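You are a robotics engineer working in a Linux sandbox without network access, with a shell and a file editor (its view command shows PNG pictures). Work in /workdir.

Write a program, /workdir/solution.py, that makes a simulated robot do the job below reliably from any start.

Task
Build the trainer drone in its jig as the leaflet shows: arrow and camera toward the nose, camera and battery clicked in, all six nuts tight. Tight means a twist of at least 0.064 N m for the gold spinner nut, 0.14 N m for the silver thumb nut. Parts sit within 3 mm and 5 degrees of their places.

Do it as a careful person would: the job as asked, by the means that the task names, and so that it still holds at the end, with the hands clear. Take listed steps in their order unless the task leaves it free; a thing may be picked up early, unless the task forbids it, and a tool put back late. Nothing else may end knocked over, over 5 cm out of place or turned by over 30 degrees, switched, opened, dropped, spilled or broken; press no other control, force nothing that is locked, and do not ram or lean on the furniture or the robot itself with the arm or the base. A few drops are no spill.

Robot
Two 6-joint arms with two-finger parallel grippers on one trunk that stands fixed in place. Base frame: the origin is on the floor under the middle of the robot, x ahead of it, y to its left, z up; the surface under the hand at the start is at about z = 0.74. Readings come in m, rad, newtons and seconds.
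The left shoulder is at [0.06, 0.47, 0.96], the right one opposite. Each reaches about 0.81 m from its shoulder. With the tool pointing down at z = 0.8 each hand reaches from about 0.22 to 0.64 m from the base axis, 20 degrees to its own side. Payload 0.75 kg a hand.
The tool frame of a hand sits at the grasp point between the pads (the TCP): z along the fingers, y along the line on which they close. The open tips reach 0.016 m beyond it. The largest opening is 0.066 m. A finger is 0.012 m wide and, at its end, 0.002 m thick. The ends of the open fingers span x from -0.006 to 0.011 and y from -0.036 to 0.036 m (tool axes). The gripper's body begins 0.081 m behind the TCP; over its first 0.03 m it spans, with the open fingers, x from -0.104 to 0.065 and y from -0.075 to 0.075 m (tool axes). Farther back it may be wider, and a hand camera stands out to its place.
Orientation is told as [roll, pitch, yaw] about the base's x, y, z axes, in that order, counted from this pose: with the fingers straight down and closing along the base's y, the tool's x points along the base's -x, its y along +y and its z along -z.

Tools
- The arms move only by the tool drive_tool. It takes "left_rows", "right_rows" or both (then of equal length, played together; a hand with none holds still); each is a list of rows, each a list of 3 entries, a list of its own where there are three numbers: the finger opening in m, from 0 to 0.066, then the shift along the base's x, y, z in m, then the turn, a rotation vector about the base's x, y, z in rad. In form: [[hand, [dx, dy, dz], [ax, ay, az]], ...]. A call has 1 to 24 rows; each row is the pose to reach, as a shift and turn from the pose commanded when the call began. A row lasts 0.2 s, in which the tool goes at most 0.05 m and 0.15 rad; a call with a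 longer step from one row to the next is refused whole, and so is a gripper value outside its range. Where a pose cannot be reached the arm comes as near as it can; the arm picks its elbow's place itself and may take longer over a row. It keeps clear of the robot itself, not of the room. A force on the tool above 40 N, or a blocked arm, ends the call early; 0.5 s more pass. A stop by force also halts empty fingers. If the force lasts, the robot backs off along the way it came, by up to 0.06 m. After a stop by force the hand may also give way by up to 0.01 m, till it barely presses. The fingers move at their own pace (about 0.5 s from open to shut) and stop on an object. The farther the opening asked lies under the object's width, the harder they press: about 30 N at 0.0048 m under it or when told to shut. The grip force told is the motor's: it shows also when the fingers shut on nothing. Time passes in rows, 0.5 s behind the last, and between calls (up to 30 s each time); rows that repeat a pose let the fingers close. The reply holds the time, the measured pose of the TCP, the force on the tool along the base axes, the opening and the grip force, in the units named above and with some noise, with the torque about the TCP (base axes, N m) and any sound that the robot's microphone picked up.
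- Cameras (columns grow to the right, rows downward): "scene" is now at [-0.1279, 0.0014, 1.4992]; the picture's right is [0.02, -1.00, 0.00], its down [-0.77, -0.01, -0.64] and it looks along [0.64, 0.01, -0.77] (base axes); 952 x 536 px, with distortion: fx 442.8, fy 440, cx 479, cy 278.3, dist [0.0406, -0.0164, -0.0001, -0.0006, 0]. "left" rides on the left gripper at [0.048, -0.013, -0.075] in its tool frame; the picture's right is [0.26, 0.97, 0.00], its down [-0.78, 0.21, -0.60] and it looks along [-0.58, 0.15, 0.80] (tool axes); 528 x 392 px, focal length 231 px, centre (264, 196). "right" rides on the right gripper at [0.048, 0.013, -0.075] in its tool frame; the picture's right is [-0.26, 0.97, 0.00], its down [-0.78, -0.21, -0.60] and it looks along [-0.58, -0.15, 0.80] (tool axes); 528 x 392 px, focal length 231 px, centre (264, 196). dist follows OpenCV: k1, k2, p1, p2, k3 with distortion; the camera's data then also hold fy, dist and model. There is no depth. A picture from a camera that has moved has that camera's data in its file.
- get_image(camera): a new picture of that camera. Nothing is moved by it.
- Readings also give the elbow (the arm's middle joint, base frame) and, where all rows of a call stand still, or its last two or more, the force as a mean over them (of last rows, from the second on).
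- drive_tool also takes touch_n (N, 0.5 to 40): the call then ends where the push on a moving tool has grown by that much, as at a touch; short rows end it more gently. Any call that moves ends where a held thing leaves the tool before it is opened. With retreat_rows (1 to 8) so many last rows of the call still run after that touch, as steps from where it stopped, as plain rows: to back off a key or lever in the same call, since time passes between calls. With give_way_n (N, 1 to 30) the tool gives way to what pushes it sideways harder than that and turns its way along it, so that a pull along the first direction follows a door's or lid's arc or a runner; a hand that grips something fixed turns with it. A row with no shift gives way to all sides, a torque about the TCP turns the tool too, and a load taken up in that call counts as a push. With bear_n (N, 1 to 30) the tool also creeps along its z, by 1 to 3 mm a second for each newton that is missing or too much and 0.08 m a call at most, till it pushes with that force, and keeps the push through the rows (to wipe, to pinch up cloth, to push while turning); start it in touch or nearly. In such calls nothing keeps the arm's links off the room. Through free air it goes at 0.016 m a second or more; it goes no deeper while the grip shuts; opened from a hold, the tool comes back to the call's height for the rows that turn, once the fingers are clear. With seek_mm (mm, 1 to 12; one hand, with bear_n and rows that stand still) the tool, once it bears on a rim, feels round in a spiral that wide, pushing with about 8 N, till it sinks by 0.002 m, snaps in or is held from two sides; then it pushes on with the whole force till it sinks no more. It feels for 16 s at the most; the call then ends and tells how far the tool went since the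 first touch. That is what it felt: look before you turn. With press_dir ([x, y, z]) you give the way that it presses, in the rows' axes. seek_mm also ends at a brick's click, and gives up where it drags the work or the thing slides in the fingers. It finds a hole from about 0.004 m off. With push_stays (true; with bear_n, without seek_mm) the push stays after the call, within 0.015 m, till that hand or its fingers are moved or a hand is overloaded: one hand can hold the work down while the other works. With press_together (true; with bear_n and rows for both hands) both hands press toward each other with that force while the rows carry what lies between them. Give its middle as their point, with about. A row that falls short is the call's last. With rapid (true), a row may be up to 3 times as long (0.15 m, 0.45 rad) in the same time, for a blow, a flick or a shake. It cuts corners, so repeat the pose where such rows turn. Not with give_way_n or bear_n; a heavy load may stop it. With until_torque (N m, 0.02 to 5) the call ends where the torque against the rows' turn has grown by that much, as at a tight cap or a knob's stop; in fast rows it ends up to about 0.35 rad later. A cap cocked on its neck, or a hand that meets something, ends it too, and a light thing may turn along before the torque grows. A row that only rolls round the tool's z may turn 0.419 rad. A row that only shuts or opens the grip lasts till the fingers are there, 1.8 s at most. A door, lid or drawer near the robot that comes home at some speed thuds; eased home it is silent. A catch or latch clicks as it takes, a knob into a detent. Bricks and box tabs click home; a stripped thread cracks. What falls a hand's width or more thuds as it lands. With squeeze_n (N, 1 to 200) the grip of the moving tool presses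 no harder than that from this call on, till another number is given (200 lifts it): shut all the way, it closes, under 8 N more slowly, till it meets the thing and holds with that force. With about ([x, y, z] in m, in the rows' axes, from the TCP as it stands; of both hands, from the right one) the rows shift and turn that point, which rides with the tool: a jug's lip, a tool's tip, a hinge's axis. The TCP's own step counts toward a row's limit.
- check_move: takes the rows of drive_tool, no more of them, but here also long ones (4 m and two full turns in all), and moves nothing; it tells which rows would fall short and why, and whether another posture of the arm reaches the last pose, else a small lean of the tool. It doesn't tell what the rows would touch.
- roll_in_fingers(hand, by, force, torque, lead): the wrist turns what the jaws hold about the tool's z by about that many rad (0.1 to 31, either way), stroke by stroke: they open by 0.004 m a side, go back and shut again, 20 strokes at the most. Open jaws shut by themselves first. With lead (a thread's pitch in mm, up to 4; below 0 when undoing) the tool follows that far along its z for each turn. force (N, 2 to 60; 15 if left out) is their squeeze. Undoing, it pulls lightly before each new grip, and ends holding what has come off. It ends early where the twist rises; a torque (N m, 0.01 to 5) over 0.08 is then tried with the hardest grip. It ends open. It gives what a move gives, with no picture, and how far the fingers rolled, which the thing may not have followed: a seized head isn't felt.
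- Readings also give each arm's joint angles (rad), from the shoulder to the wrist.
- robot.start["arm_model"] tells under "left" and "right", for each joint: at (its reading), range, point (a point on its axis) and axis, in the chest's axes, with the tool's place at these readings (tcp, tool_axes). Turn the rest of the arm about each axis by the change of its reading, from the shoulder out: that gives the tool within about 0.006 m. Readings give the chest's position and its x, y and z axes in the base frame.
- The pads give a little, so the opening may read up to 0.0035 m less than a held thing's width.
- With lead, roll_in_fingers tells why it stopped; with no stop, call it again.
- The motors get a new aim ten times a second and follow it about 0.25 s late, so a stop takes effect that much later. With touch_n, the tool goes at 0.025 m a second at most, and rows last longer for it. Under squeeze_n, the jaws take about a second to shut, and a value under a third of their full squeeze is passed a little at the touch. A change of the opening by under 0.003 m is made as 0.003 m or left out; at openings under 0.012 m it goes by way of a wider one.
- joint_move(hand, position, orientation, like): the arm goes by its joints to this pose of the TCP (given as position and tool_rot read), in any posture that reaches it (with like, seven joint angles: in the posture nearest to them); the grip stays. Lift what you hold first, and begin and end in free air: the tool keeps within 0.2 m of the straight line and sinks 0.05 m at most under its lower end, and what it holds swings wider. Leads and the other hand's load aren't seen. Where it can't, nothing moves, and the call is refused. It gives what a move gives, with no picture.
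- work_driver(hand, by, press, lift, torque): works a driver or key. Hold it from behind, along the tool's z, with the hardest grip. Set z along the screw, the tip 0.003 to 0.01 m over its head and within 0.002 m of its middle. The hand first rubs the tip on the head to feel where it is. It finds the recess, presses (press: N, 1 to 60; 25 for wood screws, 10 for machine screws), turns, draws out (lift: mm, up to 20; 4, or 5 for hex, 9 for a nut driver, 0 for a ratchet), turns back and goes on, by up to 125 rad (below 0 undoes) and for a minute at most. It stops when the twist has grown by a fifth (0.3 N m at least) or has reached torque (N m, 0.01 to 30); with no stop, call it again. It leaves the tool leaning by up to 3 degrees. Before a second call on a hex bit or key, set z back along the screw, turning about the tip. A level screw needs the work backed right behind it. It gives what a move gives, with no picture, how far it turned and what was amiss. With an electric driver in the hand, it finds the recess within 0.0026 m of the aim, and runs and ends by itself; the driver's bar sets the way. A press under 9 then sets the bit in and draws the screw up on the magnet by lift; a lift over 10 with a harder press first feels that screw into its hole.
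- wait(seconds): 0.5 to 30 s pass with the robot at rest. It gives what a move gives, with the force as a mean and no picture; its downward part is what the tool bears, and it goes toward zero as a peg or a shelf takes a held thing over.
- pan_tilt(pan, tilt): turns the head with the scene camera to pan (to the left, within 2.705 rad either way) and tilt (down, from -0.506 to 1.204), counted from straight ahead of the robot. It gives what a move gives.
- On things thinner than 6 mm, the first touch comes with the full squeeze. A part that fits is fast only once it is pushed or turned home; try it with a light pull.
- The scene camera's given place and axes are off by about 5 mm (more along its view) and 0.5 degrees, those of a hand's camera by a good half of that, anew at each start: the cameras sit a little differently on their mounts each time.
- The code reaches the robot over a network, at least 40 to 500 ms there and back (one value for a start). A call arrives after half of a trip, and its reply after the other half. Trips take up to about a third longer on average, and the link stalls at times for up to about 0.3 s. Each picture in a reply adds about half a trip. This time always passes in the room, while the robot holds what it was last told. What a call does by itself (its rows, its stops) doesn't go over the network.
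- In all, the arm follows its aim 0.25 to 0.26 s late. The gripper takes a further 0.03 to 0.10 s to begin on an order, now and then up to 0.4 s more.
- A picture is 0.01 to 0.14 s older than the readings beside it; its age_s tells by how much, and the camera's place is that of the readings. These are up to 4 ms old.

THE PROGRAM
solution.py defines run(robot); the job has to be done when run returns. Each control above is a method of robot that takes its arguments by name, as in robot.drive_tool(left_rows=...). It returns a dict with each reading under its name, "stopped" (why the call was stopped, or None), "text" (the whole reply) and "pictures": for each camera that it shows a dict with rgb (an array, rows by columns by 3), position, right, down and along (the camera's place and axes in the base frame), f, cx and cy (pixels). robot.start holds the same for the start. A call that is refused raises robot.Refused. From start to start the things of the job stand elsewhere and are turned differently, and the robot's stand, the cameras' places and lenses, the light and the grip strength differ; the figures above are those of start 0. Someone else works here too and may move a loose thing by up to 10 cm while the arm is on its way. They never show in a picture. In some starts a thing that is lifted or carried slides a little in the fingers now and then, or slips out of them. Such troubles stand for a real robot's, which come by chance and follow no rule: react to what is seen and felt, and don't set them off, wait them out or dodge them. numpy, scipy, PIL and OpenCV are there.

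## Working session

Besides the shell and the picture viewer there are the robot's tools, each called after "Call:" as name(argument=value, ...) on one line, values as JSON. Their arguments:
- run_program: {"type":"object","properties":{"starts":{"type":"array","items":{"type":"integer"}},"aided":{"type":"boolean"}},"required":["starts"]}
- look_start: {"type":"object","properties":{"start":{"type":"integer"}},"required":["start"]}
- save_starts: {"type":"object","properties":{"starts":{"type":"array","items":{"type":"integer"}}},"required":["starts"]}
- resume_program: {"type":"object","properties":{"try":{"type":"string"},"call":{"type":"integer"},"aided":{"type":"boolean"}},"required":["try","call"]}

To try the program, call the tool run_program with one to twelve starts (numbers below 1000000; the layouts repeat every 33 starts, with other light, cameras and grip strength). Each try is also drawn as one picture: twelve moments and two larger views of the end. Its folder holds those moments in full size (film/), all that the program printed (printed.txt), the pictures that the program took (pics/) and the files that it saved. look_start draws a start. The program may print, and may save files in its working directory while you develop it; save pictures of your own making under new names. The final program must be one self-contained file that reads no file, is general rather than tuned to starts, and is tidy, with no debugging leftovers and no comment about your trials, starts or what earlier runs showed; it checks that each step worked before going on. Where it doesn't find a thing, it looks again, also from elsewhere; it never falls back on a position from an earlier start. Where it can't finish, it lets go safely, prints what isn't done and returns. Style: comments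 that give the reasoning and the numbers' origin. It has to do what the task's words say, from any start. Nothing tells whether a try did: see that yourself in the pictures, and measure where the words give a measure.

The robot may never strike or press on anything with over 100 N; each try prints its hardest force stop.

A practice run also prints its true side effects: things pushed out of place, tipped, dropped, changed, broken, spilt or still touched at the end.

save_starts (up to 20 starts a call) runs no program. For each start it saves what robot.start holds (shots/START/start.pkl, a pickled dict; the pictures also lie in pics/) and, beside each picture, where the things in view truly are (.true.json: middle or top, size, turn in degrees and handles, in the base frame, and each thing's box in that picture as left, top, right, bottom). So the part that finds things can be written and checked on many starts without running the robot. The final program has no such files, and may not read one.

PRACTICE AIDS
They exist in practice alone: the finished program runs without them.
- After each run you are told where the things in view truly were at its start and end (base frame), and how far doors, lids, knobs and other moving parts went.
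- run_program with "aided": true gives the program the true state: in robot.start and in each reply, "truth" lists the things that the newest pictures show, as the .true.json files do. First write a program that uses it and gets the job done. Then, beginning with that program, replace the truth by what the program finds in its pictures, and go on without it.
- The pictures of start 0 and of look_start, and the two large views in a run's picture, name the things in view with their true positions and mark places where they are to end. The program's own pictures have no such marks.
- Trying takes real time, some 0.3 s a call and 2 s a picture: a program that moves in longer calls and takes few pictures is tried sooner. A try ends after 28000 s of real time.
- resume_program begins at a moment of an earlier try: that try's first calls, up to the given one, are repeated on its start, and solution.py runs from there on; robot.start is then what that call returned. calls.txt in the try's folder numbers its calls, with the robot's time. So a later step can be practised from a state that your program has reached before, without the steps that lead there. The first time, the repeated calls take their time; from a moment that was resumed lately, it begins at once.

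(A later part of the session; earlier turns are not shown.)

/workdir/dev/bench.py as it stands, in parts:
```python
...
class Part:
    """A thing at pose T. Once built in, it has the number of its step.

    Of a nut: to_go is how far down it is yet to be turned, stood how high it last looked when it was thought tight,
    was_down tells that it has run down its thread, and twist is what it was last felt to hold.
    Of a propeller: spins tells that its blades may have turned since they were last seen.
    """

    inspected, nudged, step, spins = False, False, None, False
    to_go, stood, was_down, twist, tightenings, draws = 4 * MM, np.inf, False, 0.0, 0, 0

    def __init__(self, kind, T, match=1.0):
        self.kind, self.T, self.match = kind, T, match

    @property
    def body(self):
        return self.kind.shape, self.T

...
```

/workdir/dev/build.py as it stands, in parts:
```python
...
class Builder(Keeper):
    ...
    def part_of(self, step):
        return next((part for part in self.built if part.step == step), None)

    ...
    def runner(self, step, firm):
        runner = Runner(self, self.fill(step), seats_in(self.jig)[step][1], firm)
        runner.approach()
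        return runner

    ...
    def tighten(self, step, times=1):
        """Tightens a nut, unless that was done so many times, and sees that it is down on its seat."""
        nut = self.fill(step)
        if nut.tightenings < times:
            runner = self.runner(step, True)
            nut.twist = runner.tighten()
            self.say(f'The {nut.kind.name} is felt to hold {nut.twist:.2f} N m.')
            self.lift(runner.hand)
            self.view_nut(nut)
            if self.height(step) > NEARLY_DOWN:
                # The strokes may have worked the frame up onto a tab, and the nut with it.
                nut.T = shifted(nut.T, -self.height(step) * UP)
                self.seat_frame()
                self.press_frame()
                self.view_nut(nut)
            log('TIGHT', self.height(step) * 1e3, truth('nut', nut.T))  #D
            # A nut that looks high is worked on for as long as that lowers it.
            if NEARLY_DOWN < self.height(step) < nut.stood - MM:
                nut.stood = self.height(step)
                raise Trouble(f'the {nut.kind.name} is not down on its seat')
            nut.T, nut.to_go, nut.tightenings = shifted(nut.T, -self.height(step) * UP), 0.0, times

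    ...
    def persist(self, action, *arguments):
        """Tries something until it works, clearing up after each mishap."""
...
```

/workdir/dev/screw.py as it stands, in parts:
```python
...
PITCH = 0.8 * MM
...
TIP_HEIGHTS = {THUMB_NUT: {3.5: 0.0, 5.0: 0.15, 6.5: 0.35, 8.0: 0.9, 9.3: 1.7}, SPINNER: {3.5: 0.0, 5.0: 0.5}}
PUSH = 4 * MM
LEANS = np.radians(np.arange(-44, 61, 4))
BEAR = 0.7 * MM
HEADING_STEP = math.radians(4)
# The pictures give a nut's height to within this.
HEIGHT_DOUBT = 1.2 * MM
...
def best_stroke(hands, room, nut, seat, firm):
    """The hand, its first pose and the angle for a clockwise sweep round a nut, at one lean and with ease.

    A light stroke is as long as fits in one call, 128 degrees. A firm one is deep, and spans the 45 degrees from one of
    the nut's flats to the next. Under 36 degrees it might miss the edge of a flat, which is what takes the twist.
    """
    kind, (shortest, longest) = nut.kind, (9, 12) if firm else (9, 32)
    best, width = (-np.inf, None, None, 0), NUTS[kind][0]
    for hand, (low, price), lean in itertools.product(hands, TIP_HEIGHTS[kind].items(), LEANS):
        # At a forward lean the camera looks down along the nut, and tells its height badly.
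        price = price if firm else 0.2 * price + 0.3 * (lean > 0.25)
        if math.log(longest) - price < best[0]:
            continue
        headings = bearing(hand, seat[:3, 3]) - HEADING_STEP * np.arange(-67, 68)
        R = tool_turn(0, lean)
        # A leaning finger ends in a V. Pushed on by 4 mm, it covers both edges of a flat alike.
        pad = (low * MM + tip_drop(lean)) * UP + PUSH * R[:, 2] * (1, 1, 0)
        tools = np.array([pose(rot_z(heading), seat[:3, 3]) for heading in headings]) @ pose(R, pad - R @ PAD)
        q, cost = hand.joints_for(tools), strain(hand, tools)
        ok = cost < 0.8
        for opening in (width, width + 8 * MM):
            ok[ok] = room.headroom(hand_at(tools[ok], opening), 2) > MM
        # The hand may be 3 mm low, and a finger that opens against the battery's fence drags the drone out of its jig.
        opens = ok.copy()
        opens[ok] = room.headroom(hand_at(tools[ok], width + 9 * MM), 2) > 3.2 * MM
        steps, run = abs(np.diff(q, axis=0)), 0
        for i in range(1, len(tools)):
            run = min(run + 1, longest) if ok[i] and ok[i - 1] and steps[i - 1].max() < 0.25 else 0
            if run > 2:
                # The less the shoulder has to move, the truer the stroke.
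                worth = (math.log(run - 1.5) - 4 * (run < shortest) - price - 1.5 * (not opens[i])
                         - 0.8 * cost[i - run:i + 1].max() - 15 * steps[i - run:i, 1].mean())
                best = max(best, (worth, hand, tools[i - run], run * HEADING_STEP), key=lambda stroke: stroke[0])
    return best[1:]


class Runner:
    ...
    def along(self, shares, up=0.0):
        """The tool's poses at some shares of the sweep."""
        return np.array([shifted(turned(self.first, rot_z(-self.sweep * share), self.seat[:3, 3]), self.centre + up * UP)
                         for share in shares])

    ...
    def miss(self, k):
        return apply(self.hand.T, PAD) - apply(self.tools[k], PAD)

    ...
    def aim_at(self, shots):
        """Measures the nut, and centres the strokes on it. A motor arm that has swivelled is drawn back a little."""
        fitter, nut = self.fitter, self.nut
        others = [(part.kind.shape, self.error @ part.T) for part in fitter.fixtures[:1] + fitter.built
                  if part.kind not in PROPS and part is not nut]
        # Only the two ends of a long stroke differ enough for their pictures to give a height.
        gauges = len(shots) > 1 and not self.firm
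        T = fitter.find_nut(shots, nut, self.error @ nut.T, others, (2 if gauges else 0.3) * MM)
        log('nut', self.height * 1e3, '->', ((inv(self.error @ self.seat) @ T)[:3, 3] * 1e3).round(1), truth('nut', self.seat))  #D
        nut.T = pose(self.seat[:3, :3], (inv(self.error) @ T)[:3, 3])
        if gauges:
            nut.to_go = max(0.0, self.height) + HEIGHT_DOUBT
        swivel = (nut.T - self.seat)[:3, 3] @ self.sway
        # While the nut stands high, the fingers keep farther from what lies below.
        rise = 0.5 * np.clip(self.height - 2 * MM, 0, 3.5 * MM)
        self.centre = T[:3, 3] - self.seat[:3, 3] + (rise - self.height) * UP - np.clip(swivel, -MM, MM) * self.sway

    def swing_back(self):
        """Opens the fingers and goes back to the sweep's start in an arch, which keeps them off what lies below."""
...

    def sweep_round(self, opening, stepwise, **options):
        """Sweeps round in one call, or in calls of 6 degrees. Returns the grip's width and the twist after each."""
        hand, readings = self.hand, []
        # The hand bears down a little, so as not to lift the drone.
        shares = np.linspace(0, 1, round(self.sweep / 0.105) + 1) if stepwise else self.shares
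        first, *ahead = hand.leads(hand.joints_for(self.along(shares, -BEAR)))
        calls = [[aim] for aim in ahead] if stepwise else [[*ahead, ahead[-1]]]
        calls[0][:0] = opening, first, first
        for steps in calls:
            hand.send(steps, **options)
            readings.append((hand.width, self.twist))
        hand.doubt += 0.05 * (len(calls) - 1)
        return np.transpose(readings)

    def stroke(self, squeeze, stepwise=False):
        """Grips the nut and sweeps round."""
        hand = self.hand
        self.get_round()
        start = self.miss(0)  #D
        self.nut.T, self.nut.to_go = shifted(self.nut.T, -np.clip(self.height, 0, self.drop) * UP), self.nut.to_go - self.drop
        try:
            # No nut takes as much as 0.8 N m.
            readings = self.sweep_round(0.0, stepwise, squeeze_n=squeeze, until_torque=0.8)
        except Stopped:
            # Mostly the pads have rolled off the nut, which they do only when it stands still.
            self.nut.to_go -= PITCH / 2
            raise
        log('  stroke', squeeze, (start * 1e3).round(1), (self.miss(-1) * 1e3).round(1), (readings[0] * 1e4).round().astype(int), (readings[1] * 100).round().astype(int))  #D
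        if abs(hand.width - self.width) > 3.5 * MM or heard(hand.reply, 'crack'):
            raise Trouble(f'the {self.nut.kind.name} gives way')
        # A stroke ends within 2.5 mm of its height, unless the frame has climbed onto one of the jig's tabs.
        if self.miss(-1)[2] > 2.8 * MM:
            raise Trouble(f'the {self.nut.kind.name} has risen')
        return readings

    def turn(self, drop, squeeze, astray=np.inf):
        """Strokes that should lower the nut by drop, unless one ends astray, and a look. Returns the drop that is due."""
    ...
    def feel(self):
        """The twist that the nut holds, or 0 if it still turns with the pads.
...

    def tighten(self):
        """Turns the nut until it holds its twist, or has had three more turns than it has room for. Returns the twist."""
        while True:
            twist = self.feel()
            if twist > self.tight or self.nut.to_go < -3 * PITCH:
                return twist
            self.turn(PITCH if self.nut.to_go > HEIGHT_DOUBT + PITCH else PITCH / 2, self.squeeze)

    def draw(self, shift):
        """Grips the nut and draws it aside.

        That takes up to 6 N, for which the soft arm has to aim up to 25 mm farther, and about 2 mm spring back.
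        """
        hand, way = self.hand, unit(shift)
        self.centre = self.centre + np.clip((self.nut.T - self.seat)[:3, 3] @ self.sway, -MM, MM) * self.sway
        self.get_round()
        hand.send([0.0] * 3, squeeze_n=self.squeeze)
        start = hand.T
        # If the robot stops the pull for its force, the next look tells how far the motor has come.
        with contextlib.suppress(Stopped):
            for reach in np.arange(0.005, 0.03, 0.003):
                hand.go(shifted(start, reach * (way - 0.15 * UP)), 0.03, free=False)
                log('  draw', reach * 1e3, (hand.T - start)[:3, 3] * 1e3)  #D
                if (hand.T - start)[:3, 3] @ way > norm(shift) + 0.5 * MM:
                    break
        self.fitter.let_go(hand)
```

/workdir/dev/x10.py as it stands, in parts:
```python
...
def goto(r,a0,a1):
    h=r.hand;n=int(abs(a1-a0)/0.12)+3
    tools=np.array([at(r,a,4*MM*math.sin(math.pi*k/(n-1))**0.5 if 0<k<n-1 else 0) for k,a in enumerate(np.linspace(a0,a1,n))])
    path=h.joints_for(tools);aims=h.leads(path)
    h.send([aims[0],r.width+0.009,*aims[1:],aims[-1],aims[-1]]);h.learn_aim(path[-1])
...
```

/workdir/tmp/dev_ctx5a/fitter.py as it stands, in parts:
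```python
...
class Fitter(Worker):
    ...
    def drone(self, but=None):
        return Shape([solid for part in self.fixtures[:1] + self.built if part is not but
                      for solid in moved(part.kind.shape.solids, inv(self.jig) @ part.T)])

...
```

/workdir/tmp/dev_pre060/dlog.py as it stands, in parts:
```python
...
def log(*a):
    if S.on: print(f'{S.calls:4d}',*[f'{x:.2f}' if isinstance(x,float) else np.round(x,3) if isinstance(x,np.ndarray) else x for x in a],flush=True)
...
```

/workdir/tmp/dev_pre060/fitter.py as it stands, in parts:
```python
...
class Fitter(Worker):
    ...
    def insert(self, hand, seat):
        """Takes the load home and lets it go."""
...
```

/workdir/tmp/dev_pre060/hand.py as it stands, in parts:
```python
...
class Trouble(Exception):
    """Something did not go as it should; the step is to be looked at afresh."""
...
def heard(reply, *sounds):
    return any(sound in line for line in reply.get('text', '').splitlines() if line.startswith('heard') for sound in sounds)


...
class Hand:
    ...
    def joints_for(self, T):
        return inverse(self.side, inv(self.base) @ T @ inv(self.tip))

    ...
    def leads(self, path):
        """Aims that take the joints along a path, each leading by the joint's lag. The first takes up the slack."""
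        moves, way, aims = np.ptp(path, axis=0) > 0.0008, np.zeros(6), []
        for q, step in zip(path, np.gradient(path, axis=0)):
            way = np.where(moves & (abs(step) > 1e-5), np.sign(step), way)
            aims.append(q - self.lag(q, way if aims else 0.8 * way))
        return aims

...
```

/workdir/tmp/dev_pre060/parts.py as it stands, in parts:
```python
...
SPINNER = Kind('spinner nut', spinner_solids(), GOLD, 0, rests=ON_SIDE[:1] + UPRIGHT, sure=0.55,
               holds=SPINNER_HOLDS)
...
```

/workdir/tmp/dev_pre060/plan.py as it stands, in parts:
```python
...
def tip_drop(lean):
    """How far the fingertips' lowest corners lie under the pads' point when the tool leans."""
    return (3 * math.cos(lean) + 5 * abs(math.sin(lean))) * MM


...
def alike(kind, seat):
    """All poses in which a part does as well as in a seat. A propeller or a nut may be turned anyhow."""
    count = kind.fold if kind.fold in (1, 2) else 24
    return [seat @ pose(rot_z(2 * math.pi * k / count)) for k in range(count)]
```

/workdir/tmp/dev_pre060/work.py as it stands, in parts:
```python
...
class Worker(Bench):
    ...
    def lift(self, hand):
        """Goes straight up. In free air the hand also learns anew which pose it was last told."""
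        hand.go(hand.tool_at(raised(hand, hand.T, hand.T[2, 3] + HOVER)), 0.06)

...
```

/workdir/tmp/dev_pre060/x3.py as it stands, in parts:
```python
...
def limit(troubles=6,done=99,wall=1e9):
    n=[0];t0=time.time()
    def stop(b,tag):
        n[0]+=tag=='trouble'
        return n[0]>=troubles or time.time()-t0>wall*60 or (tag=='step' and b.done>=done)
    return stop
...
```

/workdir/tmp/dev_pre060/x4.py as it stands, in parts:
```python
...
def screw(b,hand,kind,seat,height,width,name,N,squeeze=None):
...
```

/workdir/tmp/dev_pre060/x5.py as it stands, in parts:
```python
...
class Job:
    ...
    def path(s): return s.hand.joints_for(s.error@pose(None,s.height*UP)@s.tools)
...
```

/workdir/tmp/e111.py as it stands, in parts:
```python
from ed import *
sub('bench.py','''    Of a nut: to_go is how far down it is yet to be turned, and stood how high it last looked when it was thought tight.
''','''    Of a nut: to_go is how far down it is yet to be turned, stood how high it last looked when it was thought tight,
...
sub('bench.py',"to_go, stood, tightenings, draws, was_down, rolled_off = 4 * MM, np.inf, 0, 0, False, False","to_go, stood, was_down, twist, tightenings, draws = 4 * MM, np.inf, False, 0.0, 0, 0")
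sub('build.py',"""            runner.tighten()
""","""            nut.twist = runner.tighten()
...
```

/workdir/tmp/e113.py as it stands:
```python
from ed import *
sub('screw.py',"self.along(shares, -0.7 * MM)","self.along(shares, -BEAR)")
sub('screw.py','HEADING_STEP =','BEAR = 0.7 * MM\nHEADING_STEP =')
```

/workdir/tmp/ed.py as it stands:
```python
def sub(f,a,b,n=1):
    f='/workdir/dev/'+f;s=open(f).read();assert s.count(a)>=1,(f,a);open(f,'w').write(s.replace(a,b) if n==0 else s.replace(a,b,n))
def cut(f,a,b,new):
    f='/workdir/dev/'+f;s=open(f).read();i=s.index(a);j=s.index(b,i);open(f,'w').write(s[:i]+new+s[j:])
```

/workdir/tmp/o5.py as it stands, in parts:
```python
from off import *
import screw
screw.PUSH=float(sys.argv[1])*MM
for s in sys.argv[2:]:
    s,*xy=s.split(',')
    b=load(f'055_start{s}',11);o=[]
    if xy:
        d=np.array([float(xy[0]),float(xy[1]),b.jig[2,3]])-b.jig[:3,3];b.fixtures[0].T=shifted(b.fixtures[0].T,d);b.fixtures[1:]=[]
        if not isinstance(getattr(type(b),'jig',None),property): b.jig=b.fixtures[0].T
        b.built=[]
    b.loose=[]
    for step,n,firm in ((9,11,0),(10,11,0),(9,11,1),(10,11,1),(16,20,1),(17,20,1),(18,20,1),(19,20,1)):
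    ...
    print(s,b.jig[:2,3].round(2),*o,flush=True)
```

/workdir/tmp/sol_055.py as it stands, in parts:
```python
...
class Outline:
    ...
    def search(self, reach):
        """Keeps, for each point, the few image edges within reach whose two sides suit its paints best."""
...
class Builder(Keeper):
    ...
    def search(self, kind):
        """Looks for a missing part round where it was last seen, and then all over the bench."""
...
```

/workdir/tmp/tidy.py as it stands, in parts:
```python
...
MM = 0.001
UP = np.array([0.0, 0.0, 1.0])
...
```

```bash
cd /workdir; cp tmp/sol_055.py solution.py; d=$(ls -d runs/*_start161 | tail -1); echo $d; grep "stroke\|FE\|TROUBLE\|ROLL\|tips\|again\|TIGHT\|Error\|END\|felt" $d/out.txt | grep -v "stroke 10" | sed 's/  */ /g' | cut -c1-120; cat tmp/o7.txt
```

```text
runs/061_start161
2352 stroke right 44.00 lean -44.00 firm pad 13.63
2361 ROLLOFF push 4 bear 0.70
2361 tips at 5.50 0.45
2364 stroke 28 [1.3 0.7 0.5] [-0.8 1.3 0.2] [187] [13]
2365 again [ 1.013 -0.614 2.343]
2369 stroke 28 [-0. -0.9 -0.2] [-0.8 1.5 -0.4] [187] [5]
2370 tips at 6.50 0.45
2373 stroke 28 [-0.5 -0.8 -0.9] [-1.1 1.8 -1.4] [187] [10]
2375 stroke 28 [0.7 0.7 0.8] [-1.4 2.1 -0. ] [185] [14]
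2376 tips at 7.50 0.45
2379 stroke 28 [-0.6 0.1 -1.6] [-2.1 1.9 -1.5] [187] [17]
2381 TROUBLE the right hand was stopped: stopped in row 13 (right hand): the held thing left the tool; the commanded pos
2384 stroke right 48.00 lean -44.00 firm pad 13.63
2390 ROLLOFF push 0 bear 0.70
2390 tips at 5.50 0.99
2393 TROUBLE the right hand was stopped: stopped in row 12 (right hand): the held thing left the tool; the commanded pos
2396 stroke right 24.00 lean -44.00 firm pad 13.63
2402 ROLLOFF push 7 bear 0.70
2402 tips at 5.50 0.10
2405 stroke 28 [ 1.3 -1.1 1.1] [-0.5 1.1 0.9] [189] [17]
2407 stroke 28 [0.9 0.8 0.9] [-0.3 1.2 0.4] [189] [28]
2408 tips at 6.50 0.10
2411 stroke 28 [ 1.1 -0.5 0.4] [ 2.7 -0.5 0.7] [185] [35]
2413 stroke 28 [-0.3 -0.5 0.3] [-2. 1.3 0.1] [189] [21]
2414 tips at 7.50 0.10
2417 stroke 28 [ 0.2 -0.3 -0.2] [-2.3 1.4 -0.4] [189] [26]
2419 stroke 28 [-0.1 0.2 0.9] [1.3 0.3 1.1] [185] [23]
2420 tips at 8.50 0.10
2423 stroke 28 [ 1.2 -0.6 -0.4] [ 1.7 -0.4 -0.3] [185] [30]
2425 stroke 28 [-0.7 0.9 0.7] [1.4 0.5 1. ] [184] [24]
2426 tips at 9.50 0.10
2429 stroke 28 [-0.6 -0.3 0.3] [1.5 0.5 0.5] [182] [17]
2431 stroke 28 [-1.2 0.3 0.7] [0.6 0.9 0.7] [184] [24]
2432 tips at 10.50 0.10
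2435 stroke 28 [ 0.2 -0.1 -0.4] [ 3.3 -0.4 3. ] [90] [5]
2435 TROUBLE the thumb nut gives way
 r.stroke(28);r.swing_back();r.stroke(28);r.swing_back()
 File "/workdir/dev/screw.py", line 185, in stroke
 except Trouble as e: log('TROUBLE',e);b.recover();return None
2436 END rss 121 cpu 2.73 clock 6327.90 wall 105.18
171 | [ 0.55 -0.  ] | 0 | 3.5: - | 5: - | 6.5: r 16/-44 az  32 | 8: r 20/-48 az  32
171 | [ 0.55 -0.  ] | 4 | 3.5: - | 5: r 16/-48 az  28 | 6.5: r 24/-44 az  44 | 8: r 32/-48 az  44
171 | [ 0.55 -0.  ] | 7 | 3.5: r 12/-48 az  24 | 5: r 20/-48 az  36 | 6.5: r 28/-44 az  48 | 8: r 36/-48 az  52
171 | [ 0.55 -0.  ] | 10 | 3.5: r 12/-48 az  28 | 5: r 24/-48 az  40 | 6.5: r 36/-44 az  56 | 8: r 40/-48 az  56
173 | [0.51 0.  ] | 0 | 3.5: - | 5: r 16/-48 az  15 | 6.5: l 36/ 44 az   1 | 8: r 36/-48 az  35
173 | [0.51 0.  ] | 4 | 3.5: r 12/-48 az  15 | 5: r 24/-48 az  27 | 6.5: r 36/-44 az  43 | 8: r 36/-44 az  43
173 | [0.51 0.  ] | 7 | 3.5: r 20/-48 az  23 | 5: l 36/ 44 az   1 | 6.5: r 44/-44 az  51 | 8: r 44/-44 az  51
173 | [0.51 0.  ] | 10 | 3.5: r 28/-48 az  31 | 5: r 36/-44 az  39 | 6.5: r 48/-44 az  55 | 8: r 48/-44 az  55
176 | [ 0.55 -0.05] | 0 | 3.5: r 12/-48 az   6 | 5: r 20/-48 az  18 | 6.5: r 36/-44 az  34 | 8: r 36/-44 az  34
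176 | [ 0.55 -0.05] | 4 | 3.5: r 20/-48 az  18 | 5: r 36/-48 az  30 | 6.5: r 44/-44 az  46 | 8: r 44/-44 az  46
176 | [ 0.55 -0.05] | 7 | 3.5: r 28/-48 az  26 | 5: r 36/-44 az  34 | 6.5: r 48/-44 az  54 | 8: r 48/-44 az  54
176 | [ 0.55 -0.05] | 10 | 3.5: r 28/-44 az  30 | 5: r 40/-44 az  42 | 6.5: r 48/-44 az  58 | 8: r 48/-44 az  58
180 | [0.5  0.05] | 0 | 3.5: l 20/-36 az  16 | 5: l 20/-48 az  16 | 6.5: l 48/ 40 az  16 | 8: l 40/ 32 az  12
180 | [0.5  0.05] | 4 | 3.5: l 36/-36 az  12 | 5: l 36/-48 az  20 | 6.5: l 40/-44 az  16 | 8: l 44/-32 az   8
180 | [0.5  0.05] | 7 | 3.5: l 36/-40 az  16 | 5: l 36/-48 az  16 | 6.5: l 44/ 40 az  16 | 8: l 48/-32 az   8
180 | [0.5  0.05] | 10 | 3.5: l 36/-48 az  16 | 5: l 44/-44 az  16 | 6.5: l 48/-40 az  12 | 8: l 48/-32 az  -0
```

```bash
cd /workdir; tail -22 runs/061_start161/out.txt | cut -c1-200; cat >> dev/x10.py <<'E'
def rolloff3(b,step,push,lean,ups):
    keep=screw.PUSH,screw.LEANS,screw.TIP_HEIGHTS
    screw.PUSH,screw.LEANS,screw.TIP_HEIGHTS=push*MM,np.radians([lean]),{SPINNER:{5.0:0}}
    try:
        r=b.runner(step,True);log('ROLLOFF',step,'push',push);z=r.centre[2]
        for low in ups:
            r.centre=np.r_[r.centre[:2],z+(low-5)*MM];log('tips at',low,z*1e3)
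            goto(r,0,.01);goto(r,.01,0)
            r.stroke(19);r.swing_back()
        b.lift(r.hand)
    finally: screw.PUSH,screw.LEANS,screw.TIP_HEIGHTS=keep
def heights3(b):
    for step,lean in ((16,44),(17,44),(18,-32)):
        for push in (4,7,10):
            try: rolloff3(b,step,push,lean,(5,6.5,8,9,10,11,12))
            except Trouble as e:
                log('TROUBLE',e);b.persist(lambda:0)
    raise dlog.Done
E
cat > solution.py <<'E'
import sys; sys.path.insert(0, '/workdir/dev')
import x3,x10
def run(robot): x3.run(robot, resume='054_start161/marks/2352.pkl', then=x10.heights3, stop=x3.limit(12,99,9))
E
cd tmp; (python o5.py 7 169 170 171 172 173 176 177 180 > o5a.txt 2>&1 &)
```

```text
Traceback (most recent call last):
  File "/workdir/dev/x3.py", line 29, in run
    then(b) if then else b.build()
    ~~~~^^^
  File "/workdir/dev/x10.py", line 102, in heights
    for push,bear in ((4,.7),(0,.7),(7,.7),(4,5),(7,5)): guard(b,rolloff2,b,push,44,bear,(5.5,6.5,7.5,8.5,9.5,10.5) if bear<1 else (7.5,8.5,9.5,10.5))
                                                         ~~~~~^^^^^^^^^^^^^^^^^^^^^^^^^^^^^^^^^^^^^^^^^^^^^^^^^^^^^^^^^^^^^^^^^^^^^^^^^^^^^^^^^^^^^^^^
  File "/workdir/dev/x10.py", line 66, in guard
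    except Trouble as e: log('TROUBLE',e);b.recover();return None
                                          ~~~~~~~~~^^
  File "/workdir/dev/work.py", line 330, in recover
    self.let_go(hand)
    ~~~~~~~~~~~^^^^^^
  File "/workdir/dev/work.py", line 291, in let_go
    hand.send([hand.idle(hand.q)] * 2 + [hand.width + 0.012] * 3)
    ~~~~~~~~~^^^^^^^^^^^^^^^^^^^^^^^^^^^^^^^^^^^^^^^^^^^^^^^^^^^^
  File "/workdir/dev/hand.py", line 106, in send
    raise Stopped(f'the {self.side} hand was stopped: {self.reply["stopped"]}')
hand.Stopped: the left hand was stopped: stopped in row 1 (right hand): the held thing left the tool; the commanded pose is now the measured one

2436 END rss 121 cpu 2.73 clock 6327.90 wall 105.18
```

Call:
resume_program(try="054_start161", call=2352, aided=false)

```text
start 161: the program ran to its end; ended at 6532 s after 182 calls; force stops 0; side effects: none; picture: runs/062_start161/film.png
truly, at the start (base frame, m): bottom plate middle [0.604, -0.265, 0.777], turned 81.0 degrees; red motor arm middle [0.353, -0.204, 0.76], turned -23.0 degrees; red motor arm middle [0.392, -0.331, 0.76], turned -89.0 degrees; grey motor arm middle [0.608, -0.547, 0.76], turned 13.0 degrees; grey motor arm middle [0.391, -0.486, 0.76], turned -132.0 degrees; clamp plate middle [0.619, -0.367, 0.763], turned -97.0 degrees; autopilot board middle [0.461, -0.225, 0.748], turned -64.0 degrees; battery plate middle [0.553, -0.469, 0.755], turned -84.0 degrees; white propeller middle [0.454, 0.327, 0.764], turned 0.0 degrees; blue propeller middle [0.586, 0.329, 0.764], turned 0.0 degrees; white propeller middle [0.448, 0.164, 0.747], turned 27.0 degrees; blue propeller middle [0.586, 0.193, 0.764], turned 0.0 degrees; yellow camera middle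 [0.641, -0.086, 0.751], turned 35.0 degrees; silver thumb nut middle [0.645, 0.092, 0.746], turned -31.0 degrees; silver thumb nut middle [0.349, 0.226, 0.746], turned 61.0 degrees; trainer battery middle [0.358, -0.063, 0.756], turned -168.0 degrees
truly, at the end (base frame, m): bottom plate middle [0.493, -0.05, 0.791], turned -90.0 degrees; red motor arm middle [0.452, 0.003, 0.787], turned 134.0 degrees; red motor arm middle [0.452, -0.102, 0.787], turned -136.0 degrees; grey motor arm middle [0.555, -0.104, 0.787], turned -48.0 degrees; grey motor arm middle [0.558, 0.002, 0.787], turned 43.0 degrees; clamp plate middle [0.504, -0.05, 0.787], turned -90.0 degrees; autopilot board middle [0.504, -0.05, 0.783], turned -90.0 degrees; battery plate middle [0.505, -0.05, 0.808], turned 90.0 degrees; white propeller middle [0.415, 0.024, 0.796], turned -97.0 degrees; blue propeller middle [0.404, -0.144, 0.796], turned -152.0 degrees; white propeller middle [0.588, -0.155, 0.796], turned -86.0 degrees; blue propeller middle [0.6, 0.05, 0.796], turned 62.0 degrees; yellow camera middle [0.426, -0.05, 0.781], turned -90.0 degrees; silver thumb nut middle [0.557, -0.049, 0.812], turned -167.0 degrees; silver thumb nut middle [0.453, -0.05, 0.812], turned -103.0 degrees; trainer battery middle [0.505, -0.05, 0.822], turned 90.0 degrees
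```

```bash
cd /workdir; cp tmp/sol_055.py solution.py; d=$(ls -d runs/*_start161 | tail -1); echo $d; python - $d <<'E'
import sys,re
o=''
for l in open(sys.argv[1]+'/out.txt'):
    if 'firm pad' in l: o+='\n'+' '.join(l.split()[2:6])
    if 'ROLLOFF' in l: o+=' '+' '.join(l.split()[2:])
    m=re.search(r'tips at (\S+) (\S+)',l)
    if m: o+=f' | {float(m[1])+float(m[2]):.1f}:'
    m=re.search(r'stroke 19 .*\[(\d+)\] \[(\S+)\]',l)
    if m: o+=f'{m[1]},{m[2]}'
    if 'TROUBLE' in l: o+=' X '+l.strip()[-70:][:30]
    if 'END' in l or 'Error' in l: o+='\n'+l
print(o)
E
cat tmp/o5a.txt
```

```text
runs/062_start161

left 48.00 lean -44.00 16 push 4 | 6.5:131,4 | 8.0:130,13 | 9.5: X e held thing left the tool; th
left 48.00 lean -44.00 16 push 7 | 6.0:130,7 | 7.5:131,3 | 9.0: X e held thing left the tool; th
left 48.00 lean -44.00 16 push 10 | 6.0: X e held thing left the tool; th
right 48.00 lean -44.00 17 push 4 | 4.4: X e held thing left the tool; th
right 48.00 lean -44.00 17 push 7 | 4.4:126,13 | 5.9: X e held thing left the tool; th
right 48.00 lean -44.00 17 push 10 | 3.6: X e held thing left the tool; th
right 48.00 lean 32.00 18 push 4 | 5.1:128,-3 | 6.6:126,-10 | 8.1:126,-13 | 9.1: X e held thing left the tool; th
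right 48.00 lean 32.00 18 push 7 | 4.7:128,-7 | 6.2: X e held thing left the tool; th
left 48.00 lean 32.00 18 push 10 | 6.1:128,-4 | 7.6:128,-2 | 9.1:122,-4 | 10.1: X e held thing left the tool; th
2534 END rss 121 cpu 8.62 clock 6531.60 wall 234.50

169 [ 0.5  -0.05] r112/-40/9.3 | r128/ -4/9.3 | r 48/-36/6.5 | r 48/ -8/8.0 | l 48/-40/3.5 | r 48/-20/3.5 | l 48/  0/3.5 | r 48/  0/3.5 |
170 [0.45 0.  ] r112/-40/9.3 | r128/-12/9.3 | r 48/-36/6.5 | r 36/-16/6.5 | l 48/-16/3.5 | r 48/-16/3.5 | l 48/  0/3.5 | r 48/  0/3.5 |
171 [ 0.55 -0.  ] r 56/-48/9.3 | r112/-36/9.3 | r 36/-48/8.0 | r 36/ 36/6.5 | l 48/-44/3.5 | r 48/-40/3.5 | l 48/  0/3.5 | r 48/  0/3.5 |
172 [ 0.5  -0.15] r128/-12/9.3 | r128/  0/9.3 | r 48/-28/5.0 | r 48/ 16/5.0 | r 48/-32/3.5 | r 48/ -8/3.5 | r 48/  0/3.5 | r 48/  0/3.5 |
173 [0.51 0.  ] r 80/-44/9.3 | r128/-32/9.3 | r 44/-44/6.5 | r 36/-36/6.5 | l 48/-32/3.5 | r 48/-32/3.5 | l 48/  0/3.5 | r 48/  0/3.5 |
176 [ 0.55 -0.05] r 52/-44/6.5 | r128/-32/9.3 | r 48/-44/6.5 | r 48/-20/8.0 | l 40/-48/3.5 | r 48/-36/3.5 | l 48/-12/3.5 | r 48/  0/3.5 |
177 [ 0.5 -0.1] r128/-36/9.3 | r128/  0/9.3 | r 44/-32/3.5 | r 40/ -8/5.0 | l 48/-48/3.5 | r 48/-12/3.5 | r 48/ -8/3.5 | r 48/  0/3.5 |
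180 [0.5  0.05] l 44/ 40/6.5 | l128/ -4/9.3 | l 44/ 40/6.5 | l 36/-16/6.5 | l 48/-24/3.5 | r 48/-40/3.5 | l 48/  0/3.5 | r 48/ -4/3.5 |
```

```bash
cd /workdir/tmp; cat > e114.py <<'E'
from ed import *
sub('screw.py',"self.along(shares, -BEAR)","self.along(shares, -0.7 * MM)")
sub('screw.py','BEAR = 0.7 * MM\n','')
sub('screw.py','PUSH = 4 * MM\n','')
sub('screw.py',"""    for hand, (low, price), lean in itertools.product(hands, TIP_HEIGHTS[kind].items(), LEANS):
        # At a forward lean the camera looks down along the nut, and tells its height badly.
        price = price if firm else 0.2 * price + 0.3 * (lean > 0.25)
""","""    # A leaning finger ends in a V. It covers both edges of a flat best if it is pushed on by a third of the nut's width.
    pushes = {width / 3: 0.0, width / 6: 0.7} if firm else {0.0: 0.0}
    for hand, (low, price), push, lean in itertools.product(hands, TIP_HEIGHTS[kind].items(), pushes, LEANS):
        # At a forward lean the camera looks down along the nut, and tells its height badly.
        price = price + pushes[push] * abs(math.sin(lean)) if firm else 0.2 * price + 0.3 * (lean > 0.25)
""")
sub('screw.py',"""        # A leaning finger ends in a V. Pushed on by 4 mm, it covers both edges of a flat alike.
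        pad = (low * MM + tip_drop(lean)) * UP + PUSH * R[:, 2] * (1, 1, 0)
""","""        pad = (low * MM + tip_drop(lean)) * UP + push * R[:, 2] * (1, 1, 0)
""")
sub('screw.py',"kind, (shortest, longest) = nut.kind, (9, 12) if firm else (9, 32)","kind, longest = nut.kind, 12 if firm else 32")
sub('screw.py',"4 * (run < shortest)","4 * (run < 9)")
sub('screw.py',"""        # While the nut stands high, the fingers keep farther from what lies below.
        rise = 0.5 * np.clip(self.height - 2 * MM, 0, 3.5 * MM)
""","""        # While the nut stands high, the fingers keep farther from what lies below. Pads that rolled off it were too high.
        rise = 0.5 * np.clip(self.height - 2 * MM, 0, 3.5 * MM) - self.firm * min(nut.roll_offs, 2) * MM
""")
cut('screw.py',"            readings = self.sweep_round(0.0","        # A stroke ends within","""            readings = self.sweep_round(0.0, stepwise, squeeze_n=squeeze, until_torque=0.8)
            log('  stroke', squeeze, (start * 1e3).round(1), (self.miss(-1) * 1e3).round(1), (readings[0] * 1e4).round().astype(int), (readings[1] * 100).round().astype(int))  #D
            if abs(hand.width - self.width) > 3.5 * MM or heard(hand.reply, 'crack'):
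                raise Trouble(f'the {self.nut.kind.name} gives way')
        except Trouble:
            # Mostly the pads have rolled off the nut, which they do only when it stands still.
            self.nut.to_go -= PITCH / 2
            self.nut.roll_offs += self.firm
            raise
""")
cut('screw.py',"    def tighten(self):","    def draw(self",'''    def tighten(self):
        """Turns the nut until it is felt to hold its twist, or has had three more turns than it has room for."""
        nut = self.nut
        while nut.to_go > -3 * PITCH:
            nut.twist = self.feel()
            if nut.twist > self.tight:
                return
            self.turn(PITCH if nut.to_go > HEIGHT_DOUBT + PITCH else PITCH / 2, self.squeeze)

''')
sub('build.py',"            nut.twist = runner.tighten()\n","            runner.tighten()\n")
sub('bench.py','''    was_down tells that it has run down its thread, and twist is what it was last felt to hold.
''','''    was_down tells that it has run down its thread, twist is what it was last felt to hold, and the rest are counts.
''')
sub('bench.py',"    to_go, stood, was_down, twist, tightenings, draws = 4 * MM, np.inf, False, 0.0, 0, 0","    to_go, stood, was_down, twist = 4 * MM, np.inf, False, 0.0\n    roll_offs, tightenings, draws = 0, 0, 0")
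E
python e114.py; sed -i 's/^screw.PUSH.*//; s/for s in sys.argv\[2:\]/for s in sys.argv[1:]/' o5.py; sed -i 's|\*1e3:.1f} \|'"'"')|*1e3:.1f}/{norm((apply(R.first,PAD)-seat[:3,3])[:2])*1e3:.1f} \|'"'"')|' o5.py; time (python o5.py 169 170 171 172 173 174 > o5a.txt & python o5.py 175 176 177 178 179 180 > o5b.txt; wait); cat o5a.txt o5b.txt | cut -c1-170; sed -n 1,75p ../dev/screw.py
```

```text
169 [ 0.5  -0.05] r104/-32/9.3/0.0 | r128/ -4/9.3/0.0 | r 48/-36/6.5/3.8 | r 40/-20/6.5/1.1 | l 48/-40/3.5/3.0 | r 48/-20/3.5/1.6 | l 48/  0/3.5/0.0 | r 48/  0/3.5/0.0 |
170 [0.45 0.  ] r112/-40/9.3/0.0 | r128/-12/9.3/0.0 | r 48/-36/6.5/3.8 | r 44/-16/6.5/0.9 | l 48/-16/3.5/1.3 | r 48/-16/3.5/1.3 | l 48/  0/3.5/0.0 | r 48/  0/3.5/0.0 |
171 [ 0.55 -0.  ] r 56/-48/9.3/0.0 | r120/-40/9.3/0.0 | r 36/-48/8.0/4.9 | r 36/ 32/6.5/3.5 | l 48/-44/3.5/3.2 | r 48/-40/3.5/3.0 | l 48/  0/3.5/0.0 | r 48/  0/3.5/0.0 |
172 [ 0.5  -0.15] r128/-12/9.3/0.0 | r128/  0/9.3/0.0 | r 44/-16/5.0/1.8 | r 48/ 16/5.0/1.8 | r 48/-32/3.5/2.4 | r 48/ -8/3.5/0.6 | r 48/  0/3.5/0.0 | r 48/  0/3.5/0.0 |
173 [0.51 0.  ] r 80/-44/9.3/0.0 | r128/-32/9.3/0.0 | r 44/-44/6.5/4.5 | r 40/-36/6.5/3.8 | l 48/-32/3.5/2.4 | r 48/-32/3.5/2.4 | l 48/  0/3.5/0.0 | r 48/  0/3.5/0.0 |
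174 [0.45 0.  ] r112/-40/9.3/0.0 | r128/-12/9.3/0.0 | r 44/-36/6.5/3.8 | r 44/-16/6.5/0.9 | l 48/-16/3.5/1.3 | r 48/-20/3.5/1.6 | l 48/  0/3.5/0.0 | r 48/  0/3.5/0.0 |
175 [0.5  0.01] r 88/-44/9.3/0.0 | r128/-32/9.3/0.0 | r 36/-40/6.5/4.2 | r 40/-36/6.5/3.8 | l 48/-32/3.5/2.4 | r 48/-32/3.5/2.4 | l 48/  0/3.5/0.0 | r 48/  0/3.5/0.0 |
176 [ 0.55 -0.05] r 80/-44/9.3/0.0 | r128/-32/9.3/0.0 | r 48/-44/6.5/4.5 | r 36/-28/6.5/3.1 | l 40/-48/3.5/3.4 | r 48/-36/3.5/2.7 | l 48/-12/3.5/1.0 | r 48/  0/3.5/0.0 |
177 [ 0.5 -0.1] r128/-32/9.3/0.0 | r128/  0/9.3/0.0 | r 44/-32/3.5/3.5 | r 40/ -8/5.0/0.9 | l 48/-48/3.5/3.4 | r 48/-12/3.5/1.0 | r 48/ -8/3.5/0.6 | r 48/  0/3.5/0.0 |
178 [ 0.51 -0.05] r104/-36/9.3/0.0 | r128/ -8/9.3/0.0 | r 48/-36/6.5/3.8 | r 48/-20/6.5/1.1 | l 48/-40/3.5/3.0 | r 48/-24/3.5/1.9 | l 48/  0/3.5/0.0 | r 48/  0/3.5/0.0 |
179 [ 0.56 -0.05] r 80/-44/9.3/0.0 | r128/-32/9.3/0.0 | r 48/-44/6.5/4.5 | r 48/-28/6.5/1.5 | l 40/-48/3.5/3.4 | r 48/-36/3.5/2.7 | l 48/-12/3.5/1.0 | r 48/  0/3.5/0.0 |
180 [0.5  0.05] l 48/ 40/9.3/0.0 | l128/  0/9.3/0.0 | l 44/ 40/6.5/4.2 | l 36/ -4/6.5/0.5 | l 48/-24/3.5/1.9 | r 48/-40/3.5/3.0 | l 48/  0/3.5/0.0 | r 48/ -4/3.5/0.3 |
from fitter import *
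#--
PITCH = 0.8 * MM
# For each kind of nut: its width, the twist that counts as tight, and the squeeze for tightening. The pads slip at
# about half the squeeze times the width, which is nearly twice that twist and too little to strip the thread.
NUTS = {THUMB_NUT: (19.6 * MM, 0.14, 28), SPINNER: (13.8 * MM, 0.064, 19)}
# How high above a nut's seat the fingertips may stay (mm), each with a cost: the pads roll off a nut that stands
# still the sooner, the less of it they cover. The battery's fence is 7 mm high.
TIP_HEIGHTS = {THUMB_NUT: {3.5: 0.0, 5.0: 0.15, 6.5: 0.35, 8.0: 0.9, 9.3: 1.7}, SPINNER: {3.5: 0.0, 5.0: 0.5}}
LEANS = np.radians(np.arange(-44, 61, 4))
HEADING_STEP = math.radians(4)
# The pictures give a nut's height to within this.
HEIGHT_DOUBT = 1.2 * MM
# A nut that stands lower than this may be on its seat already.
NEARLY_DOWN = 2.8 * MM


def best_stroke(hands, room, nut, seat, firm):
    """The hand, its first pose and the angle for a clockwise sweep round a nut, at one lean and with ease.

    A light stroke is as long as fits in one call, 128 degrees. A firm one is deep, and spans the 45 degrees from one of
    the nut's flats to the next. Under 36 degrees it might miss the edge of a flat, which is what takes the twist.
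    """
    kind, longest = nut.kind, 12 if firm else 32
    best, width = (-np.inf, None, None, 0), NUTS[kind][0]
    # A leaning finger ends in a V. It covers both edges of a flat best if it is pushed on by a third of the nut's width.
    pushes = {width / 3: 0.0, width / 6: 0.7} if firm else {0.0: 0.0}
    for hand, (low, price), push, lean in itertools.product(hands, TIP_HEIGHTS[kind].items(), pushes, LEANS):
        # At a forward lean the camera looks down along the nut, and tells its height badly.
        price = price + pushes[push] * abs(math.sin(lean)) if firm else 0.2 * price + 0.3 * (lean > 0.25)
        if math.log(longest) - price < best[0]:
            continue
        headings = bearing(hand, seat[:3, 3]) - HEADING_STEP * np.arange(-67, 68)
        R = tool_turn(0, lean)
        pad = (low * MM + tip_drop(lean)) * UP + push * R[:, 2] * (1, 1, 0)
        tools = np.array([pose(rot_z(heading), seat[:3, 3]) for heading in headings]) @ pose(R, pad - R @ PAD)
        q, cost = hand.joints_for(tools), strain(hand, tools)
        ok = cost < 0.8
        for opening in (width, width + 8 * MM):
            ok[ok] = room.headroom(hand_at(tools[ok], opening), 2) > MM
        # The hand may be 3 mm low, and a finger that opens against the battery's fence drags the drone out of its jig.
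        opens = ok.copy()
        opens[ok] = room.headroom(hand_at(tools[ok], width + 9 * MM), 2) > 3.2 * MM
        steps, run = abs(np.diff(q, axis=0)), 0
        for i in range(1, len(tools)):
            run = min(run + 1, longest) if ok[i] and ok[i - 1] and steps[i - 1].max() < 0.25 else 0
            if run > 2:
                # The less the shoulder has to move, the truer the stroke.
                worth = (math.log(run - 1.5) - 4 * (run < 9) - price - 1.5 * (not opens[i])
                         - 0.8 * cost[i - run:i + 1].max() - 15 * steps[i - run:i, 1].mean())
                best = max(best, (worth, hand, tools[i - run], run * HEADING_STEP), key=lambda stroke: stroke[0])
    return best[1:]


class Runner:
    """Turns a nut clockwise, stroke by stroke. The tool cannot stand upright so far out, so it sweeps round a cone.

    Its poses are laid out round the nut's seat. error is how the jig appears shifted to the hand in this posture.
    """

    def __init__(self, fitter, nut, seat, firm):
        self.fitter, self.nut, self.seat, self.firm = fitter, nut, seat, firm
        self.error, self.centre = np.eye(4), np.zeros(3)
        self.width, self.tight, self.squeeze = NUTS[nut.kind]
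        # A motor may stand some millimetres off the seat, and then the strokes move along with it.
        room = fitter.room(nut, *([] if nut.kind.host else [fitter.host(nut.kind, seat)]))
        self.hand, self.first, self.sweep = best_stroke(fitter.hands, room, nut, seat, firm)
        if self.hand is None:
            raise Trouble(f'no hand can turn the {nut.kind.name}')
        log('stroke', self.hand.side, math.degrees(self.sweep), 'lean', math.degrees(math.acos(-self.first[2, 2])) * np.sign(self.first[2, 0]), 'firm' * firm, 'pad', (apply(self.first, PAD)[2] - seat[2, 3]) * 1e3)  #D
        self.sway = fitter.sway_of(nut)
        # Some 6 degrees of each stroke go into the slack of the wrist and the pads.
        self.drop = PITCH * (self.sweep - 0.1) / (2 * math.pi)
        # A stroke is divided into rows of 8 degrees, with three shorter ones at each end.
        count = np.arange(round(self.sweep / (2 * HEADING_STEP)) + 3)
real	0m37.398s
user	1m4.132s
sys	0m0.575s
```

```bash
cd /workdir; grep -h -A6 "left the tool" runs/06[012]_start161/replies.txt | grep -o "right_width[^,;]*\|left_width[^,;]*\|opening[^,;]*" | head -12; grep -h -A7 -m1 "left the tool" runs/062_start161/replies.txt | cut -c1-400
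```

```text
stopped in row 8 (left hand): the held thing left the tool; the commanded pose is now the measured one
--- 2373 drive_tool {}
clock: 6179.6
left_position: [0.5932, 0.0359, 0.8365]
left_tool_rot: [0.014, -0.799, -0.651]
left_wrist_force: [-5.6, 5.7, -0.1]
left_mean force: [-0.75, 1.56, -0.51]
left_ft_torque: [-0.17, -0.25, -0.05]
```

```bash
cd /workdir; python - <<'E'
import re,glob
for f in glob.glob('runs/06[012]_start161/replies.txt')+sorted(glob.glob('runs/054_start*/replies.txt')):
    o=[]
    for blk in open(f).read().split('--- '):
        if 'until_torque' in blk.split('\n')[0] and 'stopped' in blk:
            m=re.search(r'stopped in row \d+ \((\w+) hand\): (.{12})',blk)
            w=re.search(m[1]+r'_width: (\S+)',blk) if m else None
            o.append((m[2] if m else blk[-80:],w and w[1]))
    print(f[5:17],o)
E
```

```text
061_start161 [('the held thi', '0.0'), ('the held thi', '0.0')]
062_start161 [('the held thi', '0.0'), ('the held thi', '0.0'), ('the held thi', '0.0'), ('the held thi', '0.0'), ('the held thi', '0.0'), ('the held thi', '0.0'), ('the held thi', '0.0'), ('the held thi', '0.0'), ('the held thi', '0.0')]
060_start161 [('the held thi', '0.0'), ('the held thi', '0.0')]
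054_start157 [('the held thi', '0.0')]
054_start158 [('the held thi', '0.0')]
054_start159 []
054_start160 []
054_start161 [('the held thi', '0.0'), ('the held thi', '0.0'), ('the held thi', '0.0'), ('the held thi', '0.0'), ('the held thi', '0.0'), ('the held thi', '0.0'), ('the held thi', '0.0'), ('the held thi', '0.0')]
054_start162 []
054_start163 [('the force on', '0.0134')]
054_start164 [('the held thi', '0.0'), ('the held thi', '0.0'), ('the held thi', '0.0')]
054_start165 []
054_start166 []
054_start167 []
054_start168 []
```

```bash
cd /workdir/tmp; cat > e115.py <<'E'
from ed import *
sub('screw.py',"            self.nut.roll_offs += self.firm\n","            self.nut.roll_offs += self.firm and hand.width < self.width - 3.5 * MM\n")
sub('screw.py','''    def sweep_round(self, opening, stepwise, **options):
        """Sweeps round in one call, or in calls of 6 degrees. Returns the grip's width and the twist after each."""
        hand, readings = self.hand, []
        # The hand bears down a little, so as not to lift the drone.
        shares = np.linspace(0, 1, round(self.sweep / 0.105) + 1) if stepwise else self.shares
        first, *ahead = hand.leads(hand.joints_for(self.along(shares, -0.7 * MM)))
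''','''    def sweep_round(self, opening, stepwise, **options):
        """Sweeps round in one call, or in calls of 6 degrees. Returns the grip's width and the twist after each."""
        hand, readings = self.hand, []
        shares = np.linspace(0, 1, round(self.sweep / 0.105) + 1) if stepwise else self.shares
        # Open fingers keep off what lies below. A grip bears down a little, so as not to lift the drone.
        first, *ahead = hand.leads(hand.joints_for(self.along(shares, (2 if opening else -0.7) * MM)))
''')
E
python e115.py; cd ..; cat >> dev/x10.py <<'E'
def last(b):
    b.part_of(10).tightenings=0;b.persist(b.tighten,10)
    n=b.part_of(16);n.tightenings=0;n.roll_offs=2;b.persist(b.tighten,16)
    n=b.part_of(17);n.tightenings=0;b.persist(b.tighten,17)
    b.persist(b.do,19)
    b.persist(b.true_up,16);b.persist(b.finish)
E
cat > solution.py <<'E'
import sys; sys.path.insert(0, '/workdir/dev')
import x3,x10
def run(robot): x3.run(robot, resume='054_start161/marks/2352.pkl', then=x10.last, stop=x3.limit(6,99,10))
E
python make.py tmp/sol_new.py; python tmp/lint.py tmp/sol_new.py; sed -n 75,235p dev/screw.py | grep -v '#D$' | sed -n '1,20p;62,165p'
```

```text
dups {'PAINTS': [92, 123]}
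undefined z in top 0
undefined hold in top 0
undefined angle in top 0
undefined s in top 0
undefined k in top 0
attrs only stored []
3128 lines; longest 140 over 140: 0 over 150 []
        count = np.arange(round(self.sweep / (2 * HEADING_STEP)) + 3)
        shares = np.cumsum(np.r_[0, np.minimum(4, 1 + np.minimum(count, count[::-1]))])
        self.shares = shares / shares[-1]

    def along(self, shares, up=0.0):
        """The tool's poses at some shares of the sweep."""
        return np.array([shifted(turned(self.first, rot_z(-self.sweep * share), self.seat[:3, 3]), self.centre + up * UP)
                         for share in shares])

    @property
    def tools(self):
        return self.along(self.shares)

    @property
    def height(self):
        return self.nut.T[2, 3] - self.seat[2, 3]

    @property
    def twist(self):
        """The twist about the nut's axis. Only the torque about the tool's own is free of the large joints' friction."""
        back = hand.leads(path)
        hand.send([back[0], self.width + 0.009, *back[1:], back[-1], back[-1]])
        hand.learn_aim(path[-1])

    def look_both_ways(self):
        first = self.hand.look()
        self.swing_back()
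        return [first, self.hand.look()]

    def get_round(self):
        """Makes sure that the open fingers stand round the nut at the sweep's start."""
        if norm(self.miss(0)) > 2.5 * MM:
            self.hand.go(shifted(self.tools[0], 0.008 * UP), 0.05)
            self.hand.go(self.tools[0], 0.04)
            if self.hand.settle(self.tools[0]) > 4 * MM:
                raise Trouble(f'the fingers do not get round the {self.nut.kind.name}')

    def sweep_round(self, opening, stepwise, **options):
        """Sweeps round in one call, or in calls of 6 degrees. Returns the grip's width and the twist after each."""
        hand, readings = self.hand, []
        shares = np.linspace(0, 1, round(self.sweep / 0.105) + 1) if stepwise else self.shares
        # Open fingers keep off what lies below. A grip bears down a little, so as not to lift the drone.
        first, *ahead = hand.leads(hand.joints_for(self.along(shares, (2 if opening else -0.7) * MM)))
        calls = [[aim] for aim in ahead] if stepwise else [[*ahead, ahead[-1]]]
        calls[0][:0] = opening, first, first
        for steps in calls:
            hand.send(steps, **options)
            readings.append((hand.width, self.twist))
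        hand.doubt += 0.05 * (len(calls) - 1)
        return np.transpose(readings)

    def stroke(self, squeeze, stepwise=False):
        """Grips the nut and sweeps round."""
        hand = self.hand
        self.get_round()
        self.nut.T, self.nut.to_go = shifted(self.nut.T, -np.clip(self.height, 0, self.drop) * UP), self.nut.to_go - self.drop
        try:
            # No nut takes as much as 0.8 N m.
            readings = self.sweep_round(0.0, stepwise, squeeze_n=squeeze, until_torque=0.8)
            if abs(hand.width - self.width) > 3.5 * MM or heard(hand.reply, 'crack'):
                raise Trouble(f'the {self.nut.kind.name} gives way')
        except Trouble:
            # Mostly the pads have rolled off the nut, which they do only when it stands still.
            self.nut.to_go -= PITCH / 2
            self.nut.roll_offs += self.firm and hand.width < self.width - 3.5 * MM
            raise
        # A stroke ends within 2.5 mm of its height, unless the frame has climbed onto one of the jig's tabs.
        if self.miss(-1)[2] > 2.8 * MM:
            raise Trouble(f'the {self.nut.kind.name} has risen')
        return readings

    def turn(self, drop, squeeze, astray=np.inf):
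        """Strokes that should lower the nut by drop, unless one ends astray, and a look. Returns the drop that is due."""
        for count in range(1, math.ceil(drop / self.drop) + 1):
            self.stroke(squeeze)
            if count * self.drop >= drop or norm(self.miss(-1)[:2]) > astray:
                break
            self.swing_back()
        self.hand.send([self.width + 0.009] * 2)
        self.aim_at(self.look_both_ways())
        return count * self.drop

    def run_down(self, lowest):
        """Turns the nut down to a height with a light grip, looking after every two turns at the most."""
        before, due, stalls = self.height, 0.0, 0
        while self.height > lowest + 0.3 * MM:
            due += self.turn(min(2 * PITCH, self.height - lowest), 10 + 3 * stalls, 3 * MM)
            if due > PITCH:
                stalls += before - self.height < 0.4 * due
                before, due = self.height, 0.0
            if stalls and self.height < NEARLY_DOWN:
                return
            if stalls > 2 and self.nut.was_down:
                # It only looks high. It is on its thread, and to lift it off would be to lift the drone.
                self.nut.to_go = 0.0
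                return
            if stalls > 2:
                if self.height > THREAD[self.nut.kind] - MM:
                    self.fitter.unseat(self.nut)
                raise Trouble(f'the {self.nut.kind.name} does not run down')

    def feel(self):
        """The twist that the nut holds, or 0 if it still turns with the pads.

        On a nut that stands still the pads ride over its corners, and the grip's width changes by 0.5 mm or more.
        The twist is then taken against the same steps of the open hand, which show the wrist's own friction.
        """
        twists = []
        for _ in range(2):
            widths, twist = self.stroke(self.squeeze, True)
            self.swing_back()
            if np.ptp(widths) < 0.25 * MM:
                return 0.0
            twists.append(twist)
        beyond = np.mean(twists, 0) - self.sweep_round(self.width + 0.009, True)[1]
        self.swing_back()
```

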